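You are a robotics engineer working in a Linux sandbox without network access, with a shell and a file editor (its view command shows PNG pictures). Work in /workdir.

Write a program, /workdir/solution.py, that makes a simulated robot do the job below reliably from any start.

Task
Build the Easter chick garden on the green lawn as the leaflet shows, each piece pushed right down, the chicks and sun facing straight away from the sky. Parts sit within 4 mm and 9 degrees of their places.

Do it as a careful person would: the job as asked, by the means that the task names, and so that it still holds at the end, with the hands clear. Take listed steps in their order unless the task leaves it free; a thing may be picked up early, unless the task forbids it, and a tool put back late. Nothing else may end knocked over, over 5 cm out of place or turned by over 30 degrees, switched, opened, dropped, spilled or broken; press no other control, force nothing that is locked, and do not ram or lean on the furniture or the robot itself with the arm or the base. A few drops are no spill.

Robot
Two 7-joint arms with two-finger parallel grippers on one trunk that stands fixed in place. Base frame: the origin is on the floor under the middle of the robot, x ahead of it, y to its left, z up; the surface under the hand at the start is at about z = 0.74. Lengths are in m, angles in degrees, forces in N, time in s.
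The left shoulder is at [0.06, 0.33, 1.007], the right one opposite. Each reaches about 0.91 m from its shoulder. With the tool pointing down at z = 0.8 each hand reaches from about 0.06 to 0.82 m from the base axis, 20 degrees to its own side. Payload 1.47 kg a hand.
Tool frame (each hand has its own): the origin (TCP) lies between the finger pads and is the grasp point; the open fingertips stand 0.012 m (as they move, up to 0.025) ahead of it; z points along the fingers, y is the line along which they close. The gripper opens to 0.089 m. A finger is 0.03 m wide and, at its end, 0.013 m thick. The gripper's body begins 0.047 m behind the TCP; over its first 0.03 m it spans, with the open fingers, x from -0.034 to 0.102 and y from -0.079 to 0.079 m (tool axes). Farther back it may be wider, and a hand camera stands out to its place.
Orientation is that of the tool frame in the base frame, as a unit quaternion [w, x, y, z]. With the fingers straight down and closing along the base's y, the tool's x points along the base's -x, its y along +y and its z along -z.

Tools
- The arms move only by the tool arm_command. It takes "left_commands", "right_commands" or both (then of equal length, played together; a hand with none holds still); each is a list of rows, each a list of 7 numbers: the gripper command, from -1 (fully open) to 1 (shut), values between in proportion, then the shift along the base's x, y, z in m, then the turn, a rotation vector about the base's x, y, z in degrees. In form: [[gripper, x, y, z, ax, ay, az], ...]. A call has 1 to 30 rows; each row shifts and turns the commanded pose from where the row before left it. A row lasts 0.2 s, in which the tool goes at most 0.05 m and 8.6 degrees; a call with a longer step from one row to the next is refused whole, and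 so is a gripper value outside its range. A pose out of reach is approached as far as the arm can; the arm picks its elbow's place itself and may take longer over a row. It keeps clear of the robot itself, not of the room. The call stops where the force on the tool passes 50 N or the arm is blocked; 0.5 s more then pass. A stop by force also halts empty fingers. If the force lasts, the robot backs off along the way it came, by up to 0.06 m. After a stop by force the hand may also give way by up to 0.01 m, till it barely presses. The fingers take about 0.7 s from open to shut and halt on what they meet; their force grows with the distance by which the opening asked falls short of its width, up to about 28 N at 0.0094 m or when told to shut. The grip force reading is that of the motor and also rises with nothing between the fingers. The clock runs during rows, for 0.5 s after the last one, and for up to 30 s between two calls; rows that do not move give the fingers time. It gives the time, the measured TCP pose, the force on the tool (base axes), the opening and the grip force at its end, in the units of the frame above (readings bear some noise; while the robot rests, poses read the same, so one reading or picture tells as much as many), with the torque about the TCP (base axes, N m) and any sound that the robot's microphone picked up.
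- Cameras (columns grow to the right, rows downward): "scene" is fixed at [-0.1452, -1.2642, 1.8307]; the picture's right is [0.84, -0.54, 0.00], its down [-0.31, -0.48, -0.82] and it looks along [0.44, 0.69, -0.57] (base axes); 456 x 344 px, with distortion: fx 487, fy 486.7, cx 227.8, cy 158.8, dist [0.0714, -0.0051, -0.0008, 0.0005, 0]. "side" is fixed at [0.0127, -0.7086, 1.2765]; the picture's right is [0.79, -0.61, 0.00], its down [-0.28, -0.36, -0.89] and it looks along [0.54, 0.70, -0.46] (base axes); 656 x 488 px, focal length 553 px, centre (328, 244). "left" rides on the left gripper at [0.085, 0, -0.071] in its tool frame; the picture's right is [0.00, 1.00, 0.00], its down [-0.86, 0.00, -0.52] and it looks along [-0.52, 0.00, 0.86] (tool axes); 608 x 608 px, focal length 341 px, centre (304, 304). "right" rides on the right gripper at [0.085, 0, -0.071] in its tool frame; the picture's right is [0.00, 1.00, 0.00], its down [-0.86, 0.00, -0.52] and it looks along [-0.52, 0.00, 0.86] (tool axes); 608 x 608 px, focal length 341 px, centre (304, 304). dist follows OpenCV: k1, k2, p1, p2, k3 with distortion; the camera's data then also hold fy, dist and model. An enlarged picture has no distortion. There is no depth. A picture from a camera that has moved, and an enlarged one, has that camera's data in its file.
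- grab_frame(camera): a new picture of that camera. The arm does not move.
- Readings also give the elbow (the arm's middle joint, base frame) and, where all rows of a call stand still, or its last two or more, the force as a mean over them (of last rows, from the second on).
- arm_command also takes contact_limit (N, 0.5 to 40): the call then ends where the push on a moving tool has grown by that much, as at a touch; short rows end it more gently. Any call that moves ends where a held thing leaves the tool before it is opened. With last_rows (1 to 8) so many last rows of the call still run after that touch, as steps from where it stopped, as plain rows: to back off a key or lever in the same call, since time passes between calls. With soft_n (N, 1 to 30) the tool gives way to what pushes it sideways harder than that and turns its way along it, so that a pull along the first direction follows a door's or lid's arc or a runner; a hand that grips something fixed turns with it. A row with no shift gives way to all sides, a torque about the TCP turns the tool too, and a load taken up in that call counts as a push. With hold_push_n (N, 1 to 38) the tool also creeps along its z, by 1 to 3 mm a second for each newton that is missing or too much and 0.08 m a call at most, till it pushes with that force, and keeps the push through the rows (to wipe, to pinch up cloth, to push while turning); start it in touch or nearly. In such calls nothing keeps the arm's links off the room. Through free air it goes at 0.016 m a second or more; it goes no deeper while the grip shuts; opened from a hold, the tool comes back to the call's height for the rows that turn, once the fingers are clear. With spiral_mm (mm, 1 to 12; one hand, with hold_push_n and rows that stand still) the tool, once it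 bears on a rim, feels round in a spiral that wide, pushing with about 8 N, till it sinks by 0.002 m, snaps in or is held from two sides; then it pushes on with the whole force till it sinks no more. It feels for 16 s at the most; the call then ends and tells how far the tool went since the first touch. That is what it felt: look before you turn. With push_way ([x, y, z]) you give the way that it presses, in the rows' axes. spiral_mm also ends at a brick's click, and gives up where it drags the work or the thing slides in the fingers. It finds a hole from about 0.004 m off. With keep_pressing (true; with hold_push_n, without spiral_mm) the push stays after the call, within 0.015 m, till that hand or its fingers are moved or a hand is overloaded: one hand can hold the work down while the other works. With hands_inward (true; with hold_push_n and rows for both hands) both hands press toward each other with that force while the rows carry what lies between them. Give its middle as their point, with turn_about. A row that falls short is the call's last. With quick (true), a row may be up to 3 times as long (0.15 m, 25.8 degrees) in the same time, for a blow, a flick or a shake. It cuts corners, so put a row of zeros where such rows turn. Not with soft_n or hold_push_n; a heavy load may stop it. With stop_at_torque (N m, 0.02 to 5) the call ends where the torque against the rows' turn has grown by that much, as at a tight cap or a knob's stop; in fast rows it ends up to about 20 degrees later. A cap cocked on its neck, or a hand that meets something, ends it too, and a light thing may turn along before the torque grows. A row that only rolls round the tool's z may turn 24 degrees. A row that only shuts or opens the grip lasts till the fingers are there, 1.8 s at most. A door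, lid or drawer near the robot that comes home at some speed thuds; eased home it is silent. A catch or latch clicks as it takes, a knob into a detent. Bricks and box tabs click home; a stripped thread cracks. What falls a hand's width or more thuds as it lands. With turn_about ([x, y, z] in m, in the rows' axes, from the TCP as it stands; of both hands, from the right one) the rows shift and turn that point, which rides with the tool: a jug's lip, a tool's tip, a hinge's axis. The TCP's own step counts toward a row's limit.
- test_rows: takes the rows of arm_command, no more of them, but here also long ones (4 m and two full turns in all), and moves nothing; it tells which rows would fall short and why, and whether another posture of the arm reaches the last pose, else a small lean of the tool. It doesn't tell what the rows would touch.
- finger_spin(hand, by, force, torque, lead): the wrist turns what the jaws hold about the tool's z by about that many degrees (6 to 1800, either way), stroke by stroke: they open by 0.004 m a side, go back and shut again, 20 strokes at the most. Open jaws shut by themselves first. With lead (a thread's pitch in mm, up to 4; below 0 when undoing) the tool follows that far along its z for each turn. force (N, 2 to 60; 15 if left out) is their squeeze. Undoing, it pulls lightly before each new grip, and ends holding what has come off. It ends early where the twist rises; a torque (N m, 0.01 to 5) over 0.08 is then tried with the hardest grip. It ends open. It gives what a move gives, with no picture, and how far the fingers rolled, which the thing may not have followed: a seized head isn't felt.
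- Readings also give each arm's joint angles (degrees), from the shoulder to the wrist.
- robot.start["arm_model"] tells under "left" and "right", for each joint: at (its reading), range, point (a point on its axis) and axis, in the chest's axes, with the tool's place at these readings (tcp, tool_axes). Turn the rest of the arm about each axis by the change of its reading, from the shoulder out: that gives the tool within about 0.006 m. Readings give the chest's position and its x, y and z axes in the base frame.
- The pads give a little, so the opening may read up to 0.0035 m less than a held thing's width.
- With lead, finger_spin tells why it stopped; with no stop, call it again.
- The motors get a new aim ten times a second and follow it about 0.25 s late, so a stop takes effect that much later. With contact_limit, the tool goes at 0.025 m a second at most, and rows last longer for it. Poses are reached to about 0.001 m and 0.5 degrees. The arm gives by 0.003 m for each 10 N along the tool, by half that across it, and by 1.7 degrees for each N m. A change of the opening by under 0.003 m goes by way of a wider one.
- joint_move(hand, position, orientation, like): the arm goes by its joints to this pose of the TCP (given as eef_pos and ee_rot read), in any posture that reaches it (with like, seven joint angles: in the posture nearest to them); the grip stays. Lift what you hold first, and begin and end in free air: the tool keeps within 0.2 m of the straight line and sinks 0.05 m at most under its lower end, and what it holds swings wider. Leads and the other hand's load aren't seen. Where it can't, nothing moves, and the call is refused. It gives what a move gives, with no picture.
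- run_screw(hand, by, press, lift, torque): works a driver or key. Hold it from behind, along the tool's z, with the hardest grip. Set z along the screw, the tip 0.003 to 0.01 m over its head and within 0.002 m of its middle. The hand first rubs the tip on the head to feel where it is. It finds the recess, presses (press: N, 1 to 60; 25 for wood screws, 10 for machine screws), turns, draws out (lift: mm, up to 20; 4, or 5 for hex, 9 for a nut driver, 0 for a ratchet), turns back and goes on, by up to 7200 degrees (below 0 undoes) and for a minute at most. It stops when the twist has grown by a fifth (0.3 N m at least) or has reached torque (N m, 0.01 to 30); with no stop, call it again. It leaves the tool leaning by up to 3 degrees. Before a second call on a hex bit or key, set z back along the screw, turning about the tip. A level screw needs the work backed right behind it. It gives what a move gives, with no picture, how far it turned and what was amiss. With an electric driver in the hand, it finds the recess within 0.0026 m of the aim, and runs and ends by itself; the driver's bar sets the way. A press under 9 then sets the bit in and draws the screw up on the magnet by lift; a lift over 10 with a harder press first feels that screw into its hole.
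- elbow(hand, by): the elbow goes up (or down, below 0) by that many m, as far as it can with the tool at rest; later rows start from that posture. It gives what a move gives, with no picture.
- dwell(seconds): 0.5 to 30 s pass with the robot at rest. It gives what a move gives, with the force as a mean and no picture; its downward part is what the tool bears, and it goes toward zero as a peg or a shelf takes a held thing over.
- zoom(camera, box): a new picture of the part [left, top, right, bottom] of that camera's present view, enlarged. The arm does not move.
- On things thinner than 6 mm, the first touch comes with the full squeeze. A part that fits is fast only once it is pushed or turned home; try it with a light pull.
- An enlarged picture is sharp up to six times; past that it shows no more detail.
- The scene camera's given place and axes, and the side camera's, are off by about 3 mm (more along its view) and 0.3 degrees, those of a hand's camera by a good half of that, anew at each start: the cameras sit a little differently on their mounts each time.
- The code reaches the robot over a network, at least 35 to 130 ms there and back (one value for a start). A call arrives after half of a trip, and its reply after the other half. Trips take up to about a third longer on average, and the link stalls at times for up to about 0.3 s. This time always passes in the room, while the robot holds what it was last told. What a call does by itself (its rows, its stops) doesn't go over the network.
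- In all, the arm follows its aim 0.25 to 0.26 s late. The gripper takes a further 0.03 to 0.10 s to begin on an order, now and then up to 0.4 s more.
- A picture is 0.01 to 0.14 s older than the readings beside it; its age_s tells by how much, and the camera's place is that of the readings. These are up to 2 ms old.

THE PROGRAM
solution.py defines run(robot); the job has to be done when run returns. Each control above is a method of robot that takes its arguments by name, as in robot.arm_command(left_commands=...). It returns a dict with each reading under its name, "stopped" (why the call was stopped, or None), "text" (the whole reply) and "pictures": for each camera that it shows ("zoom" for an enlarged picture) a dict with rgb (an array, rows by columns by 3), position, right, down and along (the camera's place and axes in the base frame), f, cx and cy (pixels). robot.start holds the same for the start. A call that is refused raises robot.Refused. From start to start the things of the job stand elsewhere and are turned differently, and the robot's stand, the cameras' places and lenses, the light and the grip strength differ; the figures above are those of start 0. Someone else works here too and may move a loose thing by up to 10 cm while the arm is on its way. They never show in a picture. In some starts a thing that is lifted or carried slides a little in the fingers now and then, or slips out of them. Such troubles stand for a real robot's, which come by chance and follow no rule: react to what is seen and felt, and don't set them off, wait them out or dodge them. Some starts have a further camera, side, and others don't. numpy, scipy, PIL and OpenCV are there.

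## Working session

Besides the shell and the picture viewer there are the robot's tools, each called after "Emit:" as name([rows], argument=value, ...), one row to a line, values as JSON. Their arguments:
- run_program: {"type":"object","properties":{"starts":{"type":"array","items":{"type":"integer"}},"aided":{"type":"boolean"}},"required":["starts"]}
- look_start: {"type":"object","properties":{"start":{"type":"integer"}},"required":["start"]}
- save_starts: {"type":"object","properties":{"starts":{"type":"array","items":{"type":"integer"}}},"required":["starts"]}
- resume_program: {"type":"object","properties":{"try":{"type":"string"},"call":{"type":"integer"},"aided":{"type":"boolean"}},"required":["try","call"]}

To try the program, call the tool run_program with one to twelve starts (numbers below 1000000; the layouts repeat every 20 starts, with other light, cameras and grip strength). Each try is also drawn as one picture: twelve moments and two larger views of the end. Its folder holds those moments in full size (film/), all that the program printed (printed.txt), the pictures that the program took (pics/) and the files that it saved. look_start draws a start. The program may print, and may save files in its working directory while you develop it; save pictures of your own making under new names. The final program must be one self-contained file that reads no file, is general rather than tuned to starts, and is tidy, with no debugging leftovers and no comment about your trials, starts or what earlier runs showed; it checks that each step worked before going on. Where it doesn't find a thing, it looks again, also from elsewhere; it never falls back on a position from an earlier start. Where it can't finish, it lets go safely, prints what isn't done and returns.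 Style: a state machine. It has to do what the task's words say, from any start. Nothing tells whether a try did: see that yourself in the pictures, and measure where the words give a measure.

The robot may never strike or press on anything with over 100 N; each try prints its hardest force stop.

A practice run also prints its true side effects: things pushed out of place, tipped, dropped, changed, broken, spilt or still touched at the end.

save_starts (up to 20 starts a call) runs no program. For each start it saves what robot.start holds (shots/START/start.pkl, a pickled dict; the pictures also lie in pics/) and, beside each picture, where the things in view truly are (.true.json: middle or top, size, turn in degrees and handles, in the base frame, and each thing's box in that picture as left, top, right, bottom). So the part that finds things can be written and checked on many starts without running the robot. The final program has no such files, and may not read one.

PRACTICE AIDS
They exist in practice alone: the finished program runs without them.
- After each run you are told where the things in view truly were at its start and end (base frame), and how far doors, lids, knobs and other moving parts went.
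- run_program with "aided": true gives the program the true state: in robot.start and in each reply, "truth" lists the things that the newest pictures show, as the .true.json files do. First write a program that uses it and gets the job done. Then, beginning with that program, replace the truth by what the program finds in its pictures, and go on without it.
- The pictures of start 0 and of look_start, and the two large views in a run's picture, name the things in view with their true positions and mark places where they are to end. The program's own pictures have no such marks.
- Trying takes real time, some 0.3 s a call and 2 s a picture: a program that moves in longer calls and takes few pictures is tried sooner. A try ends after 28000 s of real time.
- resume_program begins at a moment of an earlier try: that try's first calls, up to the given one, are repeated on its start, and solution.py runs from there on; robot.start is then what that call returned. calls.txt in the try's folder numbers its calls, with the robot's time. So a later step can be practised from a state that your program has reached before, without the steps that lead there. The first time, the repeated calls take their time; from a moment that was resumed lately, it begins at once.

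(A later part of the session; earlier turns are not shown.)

```bash
cd /workdir && cut -c1-230 runs/015_start40/log.txt | grep -v "probe\|push \|level\| gap " | head -230
```

```text
    42 #18 lawn left [545.5 -24.9 780.5] [ 0.1  0.1 -0. ] [ 0.4  0.9 -0.9] [-0.   0.1 -0.1] 0.06 7
    79 #34 lawn right [544.9 -24.8 781.9] [ 0.   0.1 -0. ] [ 1.3 -1.  -0.2] [0.1 0.2 0. ] 0.06 7
    79 #34 found 20 [('sky', 581, 368, 768, 0), ('chick bod', 670, -262, 770, -80), ('chick bod', 570, -262, 769, -126), ('chick bod', 470, -262, 768, -70), ('chick hea', 570, -340, 769, -75), ('chick hea', 470, -340, 769, -120), 
    79 #34 == nest [-4. 50.  0.]  0
   121 #38 pick left cost 2.97 0.45 heading 89.84 lean 0.0 Grip(point=(0, 0, 15), axis=array([-1.,  0.,  0.]), width=50) False seen True [-0.2 -1.2  0. ] 0.47
   135 #45 FORCED DROP nest 0.42 [570.4 113.5 966.9]
   138 #47 SETBACK carry forced
   139 #48 == nest [-4. 50.  0.] lost 1
   166 #58       seek nest [(560, 161, 783, 152, 0.39), (567, 163, 783, 167, 0.42), (561, 163, 788, 164, 0.35), (565, 163, 782, 164, 0.42), (566, 160, 778, 139, 0.48), (570, 165, 788, 162, 0.42), (563, 159, 776, 43, 0.35), (568, 1
   192 #67       seek nest [(563, 164, 787, 169, 0.35), (565, 163, 786, 175, 0.37), (565, 160, 779, 141, 0.49), (562, 162, 785, 163, 0.34), (562, 167, 782, 146, 0.24), (565, 163, 786, 175, 0.38), (565, 160, 778, 36, 0.22), (566, 1
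   192 #67 found [565.2 160.  779.6] up [ 0.   0.6 -0.8] front [-1.  0. -0.] 0.5 true [-0.2 -1.  -1.6] yaw -157 tilt 139
   192 #67 == nest [-4. 50.  0.]  1.5
   216 #72 pick left cost 236.7 13.62 heading 89.84 lean 15.0 Grip(point=(0, 0, 13), axis=array([0., 1., 0.]), width=50) True seen True [-0.2 -0.2 -0. ] 0.46
   225 #76   ground False -2.7 3.09 [0.2, 0.3, 0.7]
   226 #77   backed -3.09 [-0.6, 0.1, -0.3]
   231 #80 carry put_down [1000.0, inf, inf, inf] True
   248 #86 == nest [-4. 50.  0.] lost 2.5
   260 #90 short left [494.6  12.2 976.1] [-72.    9.   39.2] [ -73.9    0.1 -163.9] [22.2, 64.8, -11.1, 19.8, 31.3, 122.7, 40.5]
   261 #91 short left [494.6  12.2 976.1] [-70.9   9.1  38.7] [ -73.3    0.1 -163.1] [22.6, 62.9, -9.9, 23.2, 29.4, 121.4, 39.1]
   263 #93 short left [557.6 -28.  976.1] [-58.8 -21.8  36. ] [-38.  -13.8 -85.4] [22.4, 63.1, -7.4, 22.7, 26.9, 121.4, 39.1]
   264 #94 short left [557.6 -28.  976.1] [-59.2 -20.8  36. ] [-37.7 -13.8 -84.4] [22.4, 62.6, -6.4, 23.5, 25.5, 121.2, 38.2]
   271 #99       seek nest [(635, 63, 916, 88, 0.09), (631, 60, 900, 88, 0.05), (620, 94, 902, 54, 0.05), (623, 45, 900, 87, 0.04), (616, 103, 886, 82, 0.1), (570, 39, 832, 105, 0.13), (630, 65, 910, 99, 0.02), (628, 58, 901, 90, 
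   296 #106       seek nest [(553, 34, 804, 136, 0.5), (551, 28, 814, 154, 0.52), (550, 35, 810, 145, 0.4), (550, 35, 815, 142, 0.38), (558, 29, 805, 152, 0.39), (555, 29, 817, 158, 0.39), (559, 37, 800, 53, 0.13), (553, 34, 803, 
   296 #106 found [550.9  28.3 814. ] up [ 0.3  0.3 -0.9] front [0.9 0.3 0.4] 0.52 true [ 10.1   6.7 -19. ] yaw 22 tilt 44
   296 #106 == nest [-4. 50.  0.]  3.0
   338 #111 pick left cost 212.16 0.45 heading 49.85 lean 35.01 Grip(point=(0, 0, 13), axis=array([-0.9,  0.5,  0. ]), width=50) False seen True [ 0.6 -0.7 -0. ] 0.42
   349 #117 carry put_down [1000.0, inf, inf, inf] True
   367 #123 == nest [-4. 50.  0.] lost 4.0
   380 #127 short left [493.2  12.1 976.1] [-61.3   7.6  37.5] [ -70.    -1.5 -158.1] [24.1, 65.4, -10.7, 18.4, 28.0, 124.5, 35.1]
   381 #128 short left [493.2  12.1 976.1] [-58.6   9.3  37.3] [ -68.3   -2.  -154.9] [25.2, 63.2, -10.3, 22.3, 25.6, 123.5, 31.0]
   382 #130 short left [556.1 -28.1 976.1] [-57.7  -8.9  37. ] [-33.3 -13.9 -76.3] [23.7, 60.7, -0.5, 26.4, 16.7, 121.1, 31.4]
   383 #131 short left [556.1 -28.1 976.1] [-56.5  -7.8  36.4] [-32.4 -13.5 -74.6] [24.1, 63.0, 0.0, 22.1, 15.7, 123.0, 30.3]
   391 #136       seek nest [(497, 51, 821, 74, 0.15), (497, 48, 815, 91, 0.1), (504, 52, 814, 99, 0.18), (478, 44, 803, 147, 0.25), (495, 55, 809, 85, 0.15), (503, 47, 817, 84, 0.14), (501, 48, 821, 106, 0.11), (489, 49, 813, 92,
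   417 #145       seek nest [(492, 48, 805, 123, 0.25), (491, 49, 801, 126, 0.21), (478, 46, 804, 129, 0.38), (486, 50, 802, 134, 0.34), (487, 49, 804, 139, 0.31), (476, 42, 804, 97, 0.28), (486, 45, 810, 69, 0.18), (491, 45, 803,
   417 #145 found [477.8  46.  803.8] up [ 0.8  0.1 -0.6] front [0.5 0.5 0.7] 0.38 true [ 8.2 -2.  -8.8] yaw -50 tilt 44
   417 #145 == nest [-4. 50.  0.]  4.5
   442 #149 pick left cost 208.82 2.8 heading 183.99 lean 25.5 Grip(point=(0, 0, 13), axis=array([-0.9, -0.5,  0. ]), width=50) False seen True [-0.3 -0.2  0. ] 0.22
   457 #159 carry put_down [1000.0, inf, inf, inf] True
   475 #165 == nest [-4. 50.  0.] lost 5.5
   502 #175       seek nest [(517, 33, 808, 137, 0.34), (517, 33, 806, 133, 0.33), (529, 28, 805, 126, 0.29), (527, 25, 805, 132, 0.39), (531, 29, 808, 118, 0.25), (519, 26, 806, 141, 0.41), (520, 29, 804, 40, 0.17), (518, 30, 805
   528 #184       seek nest [(516, 32, 808, 132, 0.32), (518, 36, 804, 125, 0.32), (520, 33, 805, 152, 0.36), (526, 29, 801, 141, 0.37), (528, 27, 807, 127, 0.27), (521, 26, 803, 125, 0.42), (520, 30, 809, 57, 0.14), (521, 40, 803
   528 #184 found [521.7  22.5 807.6] up [ 0.1  0.7 -0.7] front [ 0.8 -0.6 -0.4] 0.63 true [  1.3  13.5 -12.6] yaw -105 tilt 44
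   528 #184 == sun [108.  68.   0.]  0
   550 #189 pick left cost 14.59 0.0 heading 90.53 lean 45.0 Grip(point=(0, 0, 102), axis=(0, 1, 0), width=8) False seen True [ 0.5 -0.6 -0. ] 0.83
   564 #197 FORCED DROP sun 0.49 [ 664.4   51.8 1049.4]
   566 #199 SETBACK carry forced
   568 #200 == sun [108.  68.   0.] lost 1
   594 #208       seek sun [(743, 42, 751, 97, 0.6), (743, 42, 751, 97, 0.6), (743, 42, 751, 97, 0.6), (743, 42, 751, 97, 0.6), (743, 42, 751, 97, 0.6), (700, 92, 799, 61, 0.07), (744, 42, 752, 81, 0.01), (744, 41, 756, 79, 0.0), 
   602 #210 short left [690.   27.8 953.3] [13.5 56.6 -3.9] [ 42.5  -0.  160.8] [23.3, 62.4, -24.0, 23.6, 31.5, 106.2, 44.5]
   603 #211 short left [690.   27.8 953.3] [14.5 57.  -3.3] [ 42.7   0.1 161.8] [23.9, 61.7, -24.4, 25.2, 31.4, 105.8, 43.3]
   607 #214       seek sun [(742, 124, 939, 121, 0.14), (735, 124, 919, 127, 0.11), (745, 106, 923, 130, 0.08), (738, 116, 913, 125, 0.08), (736, 116, 909, 131, 0.1), (751, 84, 906, 134, 0.08), (745, 122, 937, 57, 0.06), (738, 122
   607 #214 found [743.5  42.5 751.6] up [ 1.   0.  -0.1] front [-0.1  0.  -1. ] 0.57 true [-1.5 -0.5  0.4] yaw 178 tilt 97
   607 #214 == sun [108.  68.   0.]  1.5
   629 #217 short left [714.8  40.2 953.9] [ 15.5 -49.5   5.8] [  1.3 -22.2 -87.6] [18.0, 66.5, -14.8, 17.4, 24.8, 93.9, 102.9]
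   630 #218 short left [714.8  40.2 953.9] [ 14.6 -49.7   5.5] [  1.3 -22.2 -86.6] [17.9, 66.4, -14.7, 17.4, 24.8, 94.2, 101.9]
   630 #218 SETBACK pick the left arm fell short
   630 #218 == sun [108.  68.   0.]  2.5
   639 #219 short left [714.8  40.2 953.9] [ 13.3 -50.    6.3] [  1.7 -22.  -85.1] [18.5, 65.2, -14.9, 19.8, 24.4, 93.4, 100.2]
   640 #220 short left [714.8  40.2 953.9] [ 11.7 -50.    6.6] [  2.  -21.7 -84.1] [19.0, 64.5, -15.1, 21.1, 24.0, 93.3, 99.1]
   640 #220 SETBACK pick the left arm fell short
   640 #220 == sun [108.  68.   0.]  3.5
   649 #221 short left [714.8  40.2 953.9] [ 10.6 -49.    5. ] [  2.  -21.5 -82.3] [19.0, 62.0, -10.9, 25.4, 19.6, 91.4, 98.0]
   650 #222 short left [714.8  40.2 953.9] [  9.1 -48.3   5. ] [  2.2 -21.2 -80.8] [19.3, 61.6, -11.1, 26.1, 19.2, 91.2, 96.5]
   650 #222 SETBACK pick the left arm fell short
   650 #222 == sun [108.  68.   0.]  4.5
   660 #223 short left [714.8  40.2 953.9] [  8.1 -47.8   4.6] [  2.3 -20.7 -79.3] [19.2, 62.4, -10.3, 24.4, 18.2, 92.1, 95.6]
   660 #224 short left [714.8  40.2 953.9] [  6.3 -47.4   4.8] [  2.5 -21.  -78.5] [19.2, 61.8, -9.7, 25.5, 17.6, 91.9, 94.8]
   660 #224 SETBACK pick the left arm fell short
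   660 #224 == sun [108.  68.   0.]  5.5
   670 #225 short left [714.8  40.2 953.9] [  4.7 -45.    3.4] [  2.7 -20.1 -75.4] [19.3, 64.2, -9.6, 20.7, 16.7, 94.2, 92.9]
   671 #226 short left [714.8  40.2 953.9] [  2.3 -45.5   4. ] [  3.2 -19.6 -72.7] [19.7, 64.4, -9.8, 20.4, 15.9, 94.8, 90.7]
   671 #226 SETBACK pick the left arm fell short
   671 #226 == sky [ 0. 98.  0.]  0
   676 #228 pick left cost 7.25 0.0 heading 179.88 lean 35.0 Grip(point=(0, 0, 108), axis=(0, 1, 0), width=5) False seen True [0. 1. 0.] 0.74
   688 #235 carry insert [1000.0, 4.5] False
   716 #251 check sky 2 [-1.2  0.7 -0.3] [-0.2 -0.4  0. ] 0.89 true [-1.4 -0.6  0.7] yaw 0 tilt 0
   716 #251 == red tulip [-112.   60.    0.]  0
   737 #255 pick right cost 2.81 0.0 heading -164.93 lean 15.0 Grip(point=(0, 0, 43.5), axis=array([-0.3,  1. ,  0. ]), width=22) False seen True [ 0.1  0.  -0. ] 0.68
   754 #264 FORCED DROP red tulip 0.91 [ 606.    38.7 1000.9]
   757 #266 SETBACK carry forced
   758 #267 == red tulip [-112.   60.    0.] lost 1
   768 #270 short left [557.1  25.5 976.1] [-29.4 205.8 -11. ] [ -95.9   -3.6 -144. ] [11.8, 65.6, -40.9, 20.2, 47.0, 150.3, 12.5]
   771 #272 short left [557.1  25.5 976.1] [-27.5 201.7 -10.9] [ -92.4   -5.  -142. ] [13.6, 64.5, -37.5, 21.3, 40.6, 148.9, 8.8]
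   779 #277       seek red tulip [(596, 87, 933, 91, 0.1), (586, 83, 931, 91, 0.19), (606, 92, 917, 110, 0.03), (583, 78, 929, 104, 0.16), (603, 75, 939, 41, 0.13), (582, 89, 919, 130, 0.1), (596, 86, 925, 80, 0.0), (589, 84, 924,
   802 #284       seek red tulip [(548, 69, 924, 97, 0.05), (550, 62, 916, 103, 0.07), (544, 74, 923, 99, 0.03), (547, 75, 934, 87, 0.04), (545, 63, 906, 104, 0.06), (558, 87, 898, 87, 0.08), (557, 63, 931, 75, 0.08), (554, 61, 92
   802 #284 found [558.2  86.8 898.5] up [ 0.6 -0.8  0.1] front [-0.1 -0.2 -1. ] 0.08 true [  30.8  -65.8 -109.5] yaw -85 tilt 81
   822 #290 short left [ 567.1  -25.  1002. ] [-109.5   15.3   28.3] [ 25.3 -11.9 126.2] [175.5, -55.5, -88.7, 90.5, -71.1, 107.1, -44.1]
   823 #291 short left [ 567.1  -25.  1002. ] [-107.5   14.1   28.2] [ 24.6 -11.7 124.6] [175.4, -55.6, -88.9, 90.0, -70.7, 107.1, -42.8]
   826 #294 short left [545.6  53.3 988.9] [-84.3 -85.5  38.1] [ -45.6   -3.5 -137. ] [175.5, -55.5, -89.1, 89.6, -70.5, 107.3, -42.1]
   828 #296 short left [545.6  53.3 988.9] [-83.4 -84.3  37.8] [ -45.3   -3.5 -138.3] [175.3, -55.6, -89.0, 89.4, -70.2, 107.2, -41.4]
   878 #318       seek red tulip [(477, -72, 874, 49, 0.07), (477, -71, 873, 47, 0.07), (476, -66, 870, 38, 0.07), (500, -64, 856, 57, 0.07), (500, -61, 853, 55, 0.07), (500, -63, 855, 57, 0.07), (480, -75, 879, 113, 0.08), (479, 
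   878 #318 SETBACK find the red tulip was not found
   878 #318 == red tulip [-112.   60.    0.] lost 3.5
   903 #324       seek red tulip [(558, 27, 799, 107, 0.33), (563, 26, 807, 122, 0.29), (572, 29, 800, 108, 0.25), (568, -11, 812, 140, 0.21), (570, -12, 805, 131, 0.23), (567, -12, 804, 125, 0.24), (559, 24, 799, 78, 0.02), (562,
   918 #328 short left [567.1 -27.8 974.2] [-22.3  21.6   4.2] [ 8.4  0.1 32.1] [175.3, -61.1, -90.0, 74.6, -72.2, 108.4, -43.7]
   919 #329 short left [567.1 -27.8 974.2] [-22.1  20.5   4.4] [ 8.3  0.2 31.5] [175.6, -61.1, -90.2, 74.1, -72.2, 108.5, -43.5]
   920 #331 short left [565.4  28.  982.5] [-27.8  30.4   7. ] [ 14.9  -8.7 118.5] [175.4, -62.1, -89.2, 73.5, -72.5, 109.4, -40.4]
   921 #332 short left [565.4  28.  982.5] [-26.7  28.3   5.3] [ 13.8  -8.3 114.6] [175.0, -61.9, -89.2, 73.1, -71.6, 109.3, -37.0]
   923 #335 short left [548.1  81.2 974.2] [-79.8 -17.8  18.4] [ -38.5    0.  -151.8] [175.1, -61.9, -89.4, 72.6, -71.3, 109.6, -35.4]
   924 #336 short left [548.1  81.2 974.2] [-77.  -16.6  17.3] [ -39.6   -0.2 -156. ] [175.3, -62.7, -88.7, 71.6, -71.7, 110.9, -31.6]
   924 #337       seek red tulip [(529, -33, 870, 85, 0.15), (535, -32, 851, 104, 0.06), (501, -30, 877, 82, 0.06), (548, 6, 849, 118, 0.14), (533, -28, 870, 89, 0.03), (543, -22, 832, 108, 0.13), (527, -33, 870, 100, 0.08), (540,
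   924 #337 found [558.   25.1 795.5] up [ 0.5 -0.8 -0.3] front [ 0.2  0.5 -0.9] 0.26 true [31.  -4.1 -6.5] yaw -115 tilt 81
   924 #337 == red tulip [-112.   60.    0.]  4.0
   944 #341 pick left cost 269.77 10.94 heading 119.25 lean 17.19 Grip(point=(0, 0, 42), axis=array([-1. ,  0.3,  0. ]), width=22) True seen True [ 0.2 -0.2 -0. ] 0.29
   954 #347   ground True 4.49 0.57 [0.9, 1.7, 1.7]
   955 #348   backed 4.11 [0.7, 0.0, 1.9]
   960 #351 carry put_down [1000.0, inf, inf, inf] True
   974 #356 == red tulip [-112.   60.    0.] lost 5.0
  1002 #366       seek red tulip [(561, -99, 800, 107, 0.35), (562, -97, 799, 104, 0.36), (562, -100, 797, 100, 0.36), (518, -97, 801, 111, 0.38), (518, -100, 802, 113, 0.37), (562, -99, 797, 100, 0.36), (560, -100, 804, 65, 0.0),
  1028 #375       seek red tulip [(561, -97, 802, 114, 0.37), (561, -102, 800, 106, 0.4), (516, -98, 798, 102, 0.37), (559, -94, 804, 123, 0.31), (517, -96, 799, 104, 0.37), (557, -108, 803, 121, 0.3), (559, -95, 805, 59, 0.0), (5
  1028 #375 found [ 561.5 -101.5  799.8] up [-1.   0.1 -0.3] front [ 0.2 -0.6 -0.8] 0.4 true [  1.5   2.5 -10.8] yaw -31 tilt 81
  1028 #375 == red tulip [-112.   60.    0.]  5.5
  1054 #379 pick right cost 50.59 4.55 heading -186.46 lean 55.14 Grip(point=(0, 0, 42), axis=array([-0.9,  0.5,  0. ]), width=22) True seen True [0.2 0.2 0. ] 0.38
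  1062 #384   ground True 0.51 0.34 [-0.9, 0.7, -0.3]
  1063 #385   backed -0.03 [-0.2, 0.5, -0.3]
  1068 #388 carry insert [1000.0, 10.7] True
  1078 #392 carry insert [1000.0, 3.7] False
  1103 #406 check red tulip 2 [ 0.2 -0.3 -0.2] [ 2.8  1.5 -0. ] 0.59 true [ 0.4 -0.5 -0.8] yaw 145 tilt 3
  1103 #406 == purple tulip [-62.  62.   0.]  0
  1116 #409 pick right cost 8.79 0.0 heading -180.0 lean 15.0 Grip(point=(0, 0, 43.5), axis=array([0., 1., 0.]), width=22) False seen True [-0.1  0.   0. ] 0.71
  1129 #417 carry insert [1000.0, 7.4] False
  1151 #430 check purple tulip 2 [ 0.1 -0.3 -0.4] [-0.4  0.2 -0. ] 0.52 true [ 0.3  0.  -0.5] yaw 0 tilt 0
  1151 #430 == pink tulip [55. 60.  0.]  0
  1158 #432 pick right cost 2.5 0.0 heading -180.23 lean 15.0 Grip(point=(0, 0, 43.5), axis=array([0., 1., 0.]), width=22) False seen True [-0.1  0.2  0. ] 0.73
  1171 #440 carry insert [1000.0, 1.0] False
  1192 #452 check pink tulip 2 [-0.1 -0.1 -0.4] [-0.4 -0.4  0. ] 0.36 true [ 0.1 -0.4 -0.5] yaw 1 tilt 0
  1192 #452 == purple tulip [-112.  -60.    0.]  0
  1198 #454 pick right cost 0.0 0.0 heading -90.0 lean 0.0 Grip(point=(0, 0, 43.5), axis=array([-1.,  0.,  0.]), width=22) False seen True [-0.1  0.  -0. ] 0.71
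  1210 #462 carry insert [1000.0, 0.0] False
  1238 #480 check purple tulip 2 [-0.1 -0.1 -0.4] [ 0.6 -0.  -0. ] 0.38 true [ 0.4 -0.3 -0.5] yaw 0 tilt 0
  1238 #480 == red tulip [112. -60.   0.]  0
  1243 #482 pick right cost 0.0 0.0 heading -90.0 lean 0.0 Grip(point=(0, 0, 43.5), axis=array([-1.,  0.,  0.]), width=22) False seen True [ 0.1 -0.5  0. ] 0.71
  1256 #490 carry insert [1000.0, 0.0] False
  1276 #501 check red tulip 2 [ 0.5 -0.2 -0.5] [ 2.4  1.  -0. ] 0.67 true [ 0.2 -0.4 -0.2] yaw 0 tilt 3
  1276 #501 == chick body [-72.  -5.   0.]  0
  1276 #501 SETBACK pick there is no room to grasp the chick body
  1276 #501 == chick body [-72.  -5.   0.] lost 1
  1304 #511       seek chick body [(573, -266, 790, 117, 0.33), (572, -256, 791, 99, 0.32), (573, -265, 790, 117, 0.33), (573, -258, 791, 102, 0.45), (572, -256, 791, 95, 0.37), (572, -257, 790, 95, 0.38), (570, -260, 794, 72, 0.2
  1332 #520       seek chick body [(572, -254, 791, 95, 0.24), (571, -255, 792, 97, 0.26), (572, -254, 792, 93, 0.29), (572, -257, 790, 101, 0.33), (572, -265, 792, 114, 0.32), (573, -259, 791, 102, 0.41), (570, -257, 786, 86, 0.0
  1332 #520 found [ 571.3 -262.9  784.9] up [-0. -0.  1.] front [-0.8  0.6 -0. ] 0.82 true [-100.3    0.9   -1.9] yaw 55 tilt 0
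  1332 #520 == chick body [-72.  -5.   0.]  1.5
  1332 #520 SETBACK pick there is no room to grasp the chick body
  1332 #520 == chick body [-72.  -5.   0.] lost 2.5
  1360 #529       seek chick body [(572, -265, 792, 116, 0.37), (572, -256, 789, 94, 0.36), (572, -258, 790, 96, 0.38), (573, -266, 790, 117, 0.34), (572, -265, 792, 116, 0.36), (573, -258, 791, 102, 0.48), (569, -259, 786, 65, 0.
  1387 #538       seek chick body [(572, -254, 791, 93, 0.23), (571, -256, 791, 99, 0.24), (571, -254, 792, 93, 0.29), (573, -259, 790, 102, 0.37), (572, -255, 793, 101, 0.26), (572, -265, 792, 114, 0.29), (569, -256, 788, 88, 0.0
  1387 #538 found [ 571.4 -262.8  785. ] up [-0. -0.  1.] front [-0.8  0.6 -0. ] 0.85 true [-100.4    0.8   -2. ] yaw 55 tilt 0
  1387 #538 == chick body [-72.  -5.   0.]  3.0
  1387 #538 SETBACK pick there is no room to grasp the chick body
  1387 #538 == chick body [-72.  -5.   0.] lost 4.0
  1415 #547       seek chick body [(572, -265, 791, 116, 0.35), (572, -257, 791, 99, 0.38), (572, -257, 791, 99, 0.34), (573, -266, 790, 117, 0.34), (572, -265, 792, 115, 0.33), (573, -258, 791, 102, 0.45), (569, -262, 790, 60, 0.
  1442 #556       seek chick body [(571, -253, 791, 93, 0.24), (571, -254, 792, 92, 0.28), (571, -256, 792, 98, 0.27), (572, -265, 792, 115, 0.31), (573, -258, 791, 102, 0.4), (574, -259, 791, 107, 0.31), (570, -257, 787, 89, 0.07
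  1442 #556 found [ 571.3 -262.6  785.1] up [-0. -0.  1.] front [-0.8  0.6 -0. ] 0.83 true [-100.3    0.6   -2.1] yaw 55 tilt 0
  1442 #556 == chick body [-72.  -5.   0.]  4.5
  1442 #556 SETBACK pick there is no room to grasp the chick body
  1442 #556 == chick body [-72.  -5.   0.] lost 5.5
  1470 #565       seek chick body [(573, -265, 791, 117, 0.33), (572, -254, 791, 94, 0.28), (572, -257, 791, 100, 0.35), (572, -265, 792, 115, 0.34), (572, -256, 791, 98, 0.38), (573, -258, 791, 102, 0.47), (569, -262, 790, 63, 0.
  1498 #574       seek chick body [(572, -254, 791, 94, 0.24), (572, -254, 792, 93, 0.28), (572, -256, 791, 101, 0.26), (572, -265, 791, 114, 0.32), (573, -265, 790, 116, 0.29), (572, -254, 794, 102, 0.26), (570, -254, 787, 82, 0.
  1498 #574 found [ 571.4 -262.5  784.8] up [-0. -0.  1.] front [-0.8  0.6 -0. ] 0.81 true [-100.4    0.5   -1.8] yaw 55 tilt 0
  1498 #574 == chick body [72. -5.  0.]  0
  1518 #578 pick right cost 2.85 0.29 heading -159.78 lean 15.0 Grip(point=(0, 0, 23.5), axis=array([-1.,  0.,  0.]), width=46) False seen True [-0.1 -0.8  0. ] 0.83
  1530 #585 carry insert [1000.0, 1.3] False
  1552 #598 check chick body 2 [-0.4 -0.5 -1.2] [-0.2 -0.4  0.1] 0.67 true [-0.1 -0.7  0.1] yaw -0 tilt 0
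  1552 #598 == chick body [  0. -40.   0.]  0
  1556 #600 pick right cost 86.13 0.29 heading -170.19 lean 45.0 Grip(point=(0, 0, 23.5), axis=array([-1.,  0.,  0.]), width=46) False seen True [0.1 0.1 0. ] 0.84
  1568 #607 carry restore [1000.0, 76.1, 49.9, inf] False
  1589 #618 == chick body [  0. -40.   0.]  1
  1592 #620 pick right cost 78.89 0.29 heading -140.66 lean 45.0 Grip(point=(0, 0, 23.5), axis=array([-1.,  0.,  0.]), width=46) False seen True [ 0.  -0.7  0. ] 0.83
  1605 #628 carry restore [1000.0, 69.2, 49.4, inf] False
  1624 #639 == chick body [  0. -40.   0.]  2
  1627 #641 pick right cost 78.89 0.29 heading -140.38 lean 45.0 Grip(point=(0, 0, 23.5), axis=array([-1.,  0.,  0.]), width=46) False seen True [ 0.4 -0.5  0. ] 0.85
  1644 #653 carry restore [1000.0, 75.0, 49.4, inf] False
  1673 #671 == chick body [  0. -40.   0.]  3
  1675 #673 pick right cost 78.89 0.29 heading -140.38 lean 45.0 Grip(point=(0, 0, 23.5), axis=array([-1.,  0.,  0.]), width=46) False seen True [ 0.2 -0.8  0. ] 0.83
  1689 #681 carry restore [1000.0, 74.2, 49.3, inf] False
  1707 #691 == chick body [  0. -40.   0.]  4
  1710 #693 pick right cost 78.89 0.29 heading -140.54 lean 45.0 Grip(point=(0, 0, 23.5), axis=array([-1.,  0.,  0.]), width=46) False seen True [ 0.1 -0.7  0. ] 0.84
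  1723 #701 carry restore [1000.0, 71.5, 49.3, inf] False
  1740 #710 == chick body [  0. -40.   0.]  5
  1743 #712 pick right cost 78.89 0.29 heading -140.38 lean 45.0 Grip(point=(0, 0, 23.5), axis=array([-1.,  0.,  0.]), width=46) False seen True [-0.2 -0.8  0. ] 0.84
  1756 #720 carry restore [1000.0, 75.3, 49.3, inf] False
  1772 #728 == chick head [72.  -5.  44.3]  0
  1778 #730 pick right cost 0.73 0.0 heading -44.67 lean 0.0 Grip(point=(0, 0, 16.5), axis=array([-1. ,  0.3,  0. ]), width=31) False seen True [0.4 0.1 0. ] 0.79
  1790 #737 carry insert [1000.0, 0.5] False
  1809 #749 check chick head 2 [ 0.1  1.  -1. ] [0.6 0.3 0.1] 0.64 true [-0.9  0.  -0.2] yaw -0 tilt 0
  1809 #749 == wicket [  0. -98.   0.]  0
  1824 #753 pick left cost 0.91 0.0 heading 270.0 lean 0.0 Grip(point=(0, 0, 45), axis=(0, 1, 0), width=3) False seen True [-0.2  0.7  0. ] 0.46
  1838 #761 FORCED DROP wicket 0.23 [589.5 161.2 998.4]
  1841 #763 SETBACK carry forced
  1842 #764 == wicket [  0. -98.   0.] lost 1
  1875 #775       seek wicket [(590, 153, 795, 42, 0.89), (590, 157, 792, 115, 0.58), (590, 153, 795, 42, 0.9), (590, 156, 792, 113, 0.57), (590, 153, 795, 42, 0.89), (590, 154, 794, 138, 0.7), (590, 154, 794, 138, 0.71), (590, 15
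  1901 #784       seek wicket [(590, 153, 795, 42, 0.94), (590, 155, 790, 119, 0.54), (590, 152, 790, 123, 0.51), (590, 154, 794, 64, 0.49), (590, 156, 793, 105, 0.47), (590, 153, 795, 42, 0.93), (590, 154, 794, 138, 0.68), (590, 
  1901 #784 found [590.3 153.2 795. ] up [ 0.  -0.7  0.7] front [-1. -0.  0.] 0.94 true [-0.3 -0.2 -0. ] yaw -0 tilt 42
  1901 #784 == wicket [  0. -98.   0.]  1.5
  1926 #788 pick left cost 15.9 2.8 heading 270.16 lean 0.48 Grip(point=(-12, 0, 20), axis=(0, 1, 0), width=3) False seen True [ 0.1 -0.5  0. ] 0.94
  1937 #794 carry insert [1000.0, 12.3] True
  1944 #798 carry insert [1000.0, 15.9] False
  1975 #815 check wicket 2 [ 0.2 -0.5 -1. ] [0.2 0.3 0.2] 0.8 true [0.1 0.2 1.1] yaw -0 tilt 0
  1975 #815 == fence panel [-88. -98.   0.]  0
  1981 #817 pick left cost 2.66 0.0 heading 179.54 lean 0.0 Grip(point=(0, 0, 43.5), axis=(0, 1, 0), width=3) False seen True [ 0.1  0.3 -0. ] 0.64
  1992 #824 carry insert [1000.0, 1.9] False
  2016 #836 check fence panel 2 [ 1.7 -0.2  1.1] [-0.5  0.9  0.1] 0.67 true [-0.5  1.9 -1.1] yaw -0 tilt 0
  2016 #836 == fence panel [ 88. -98.   0.]  0
  2021 #838 pick left cost 2.79 0.0 heading 179.77 lean 0.0 Grip(point=(0, 0, 43.5), axis=(0, 1, 0), width=3) False seen True [ 0.1  0.1 -0. ] 0.6
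  2033 #845 carry insert [1000.0, 2.2] False
  2061 #859 short left [ 447.6 -110.   950.1] [ 1.9 -0.6 17.1] [ 0.1 -0.1 -0. ] [175.4, -64.1, -89.5, 87.0, -64.1, 91.5, 172.8]
  2062 #860 short left [ 447.6 -110.   950.1] [ 1.9  0.1 13.7] [ 0.2 -0.  -0.5] [175.6, -63.8, -89.5, 86.5, -63.8, 91.8, 173.0]
  2062 #860 SETBACK check the left arm fell short
  2066 #863 short left [ 447.9 -107.9  981.5] [ 1.3  0.8 35.1] [-0.2 -0.1  0. ] [175.5, -59.2, -92.6, 86.2, -59.1, 89.3, 171.2]
  2067 #864 short left [ 447.9 -107.9  981.5] [ 1.1  2.  31.7] [-0.2 -0.2 -0.1] [175.7, -59.0, -92.6, 85.6, -58.9, 89.6, 171.0]
  2067 #864 SETBACK recover the left arm fell short
  2067 #864 == fence panel [ 88. -98.   0.]  1
  2068 #865 short left [ 447.4 -112.9  950. ] [-6.2 -3.9  0.6] [  -1.    -0.2 -173.1] [175.6, -58.3, -93.5, 85.6, -57.9, 88.7, 163.1]
  2070 #866 short left [ 447.4 -112.9  950. ] [-6.6 -3.8  0.4] [  -1.2   -0.1 -149.5] [175.3, -62.3, -89.5, 85.3, -62.0, 91.8, 141.0]
  2070 #866 SETBACK pick the left arm fell short
  2070 #866 == fence panel [ 88. -98.   0.]  2
  2071 #867 short left [ 447.4 -112.9  950. ] [-7.2 -5.1 -1.8] [  -1.    -0.2 -130.2] [175.6, -58.5, -93.2, 85.0, -57.8, 89.4, 119.8]
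  2072 #868 short left [ 447.4 -112.9  950. ] [-7.6 -5.3 -1.9] [  -0.9    0.3 -111.2] [175.4, -58.0, -93.5, 85.3, -57.5, 88.9, 100.9]
  2072 #868 SETBACK pick the left arm fell short
  2072 #868 == fence panel [ 88. -98.   0.]  3
  2074 #869 short left [ 447.4 -112.9  950. ] [-7.5 -6.6 -2.6] [ -0.8   0.1 -97.4] [175.7, -57.9, -93.8, 84.8, -57.2, 89.0, 86.5]
  2075 #870 short left [ 447.4 -112.9  950. ] [-8.1 -5.8 -2.2] [ -1.3   0.3 -86. ] [175.1, -59.0, -92.5, 85.2, -58.1, 89.4, 75.7]
  2075 #870 SETBACK pick the left arm fell short
  2075 #870 == fence panel [ 88. -98.   0.]  4
  2077 #871 short left [ 447.4 -112.9  950. ] [-7.7 -7.6 -3.6] [ -1.1   0.6 -82.4] [175.2, -59.2, -92.2, 85.0, -58.6, 89.6, 72.0]
  2078 #872 short left [ 447.4 -112.9  950. ] [-8.4 -8.1 -2.6] [ -0.8   0.6 -62.4] [175.4, -57.7, -94.0, 85.0, -57.0, 88.6, 51.4]
  2078 #872 SETBACK pick the left arm fell short
  2078 #872 == fence panel [ 88. -98.   0.]  5
  2080 #873 short left [ 447.4 -112.9  950. ] [-8.7 -8.4 -3.6] [ -0.5   0.8 -45.9] [175.2, -62.0, -89.4, 84.6, -61.8, 92.1, 36.6]
  2080 #874 short left [ 447.4 -112.9  950. ] [-8.4 -8.9 -3.1] [ -0.5   0.7 -41.4] [175.4, -58.9, -92.7, 84.7, -58.5, 89.7, 30.7]
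  2080 #874 SETBACK pick the left arm fell short
```

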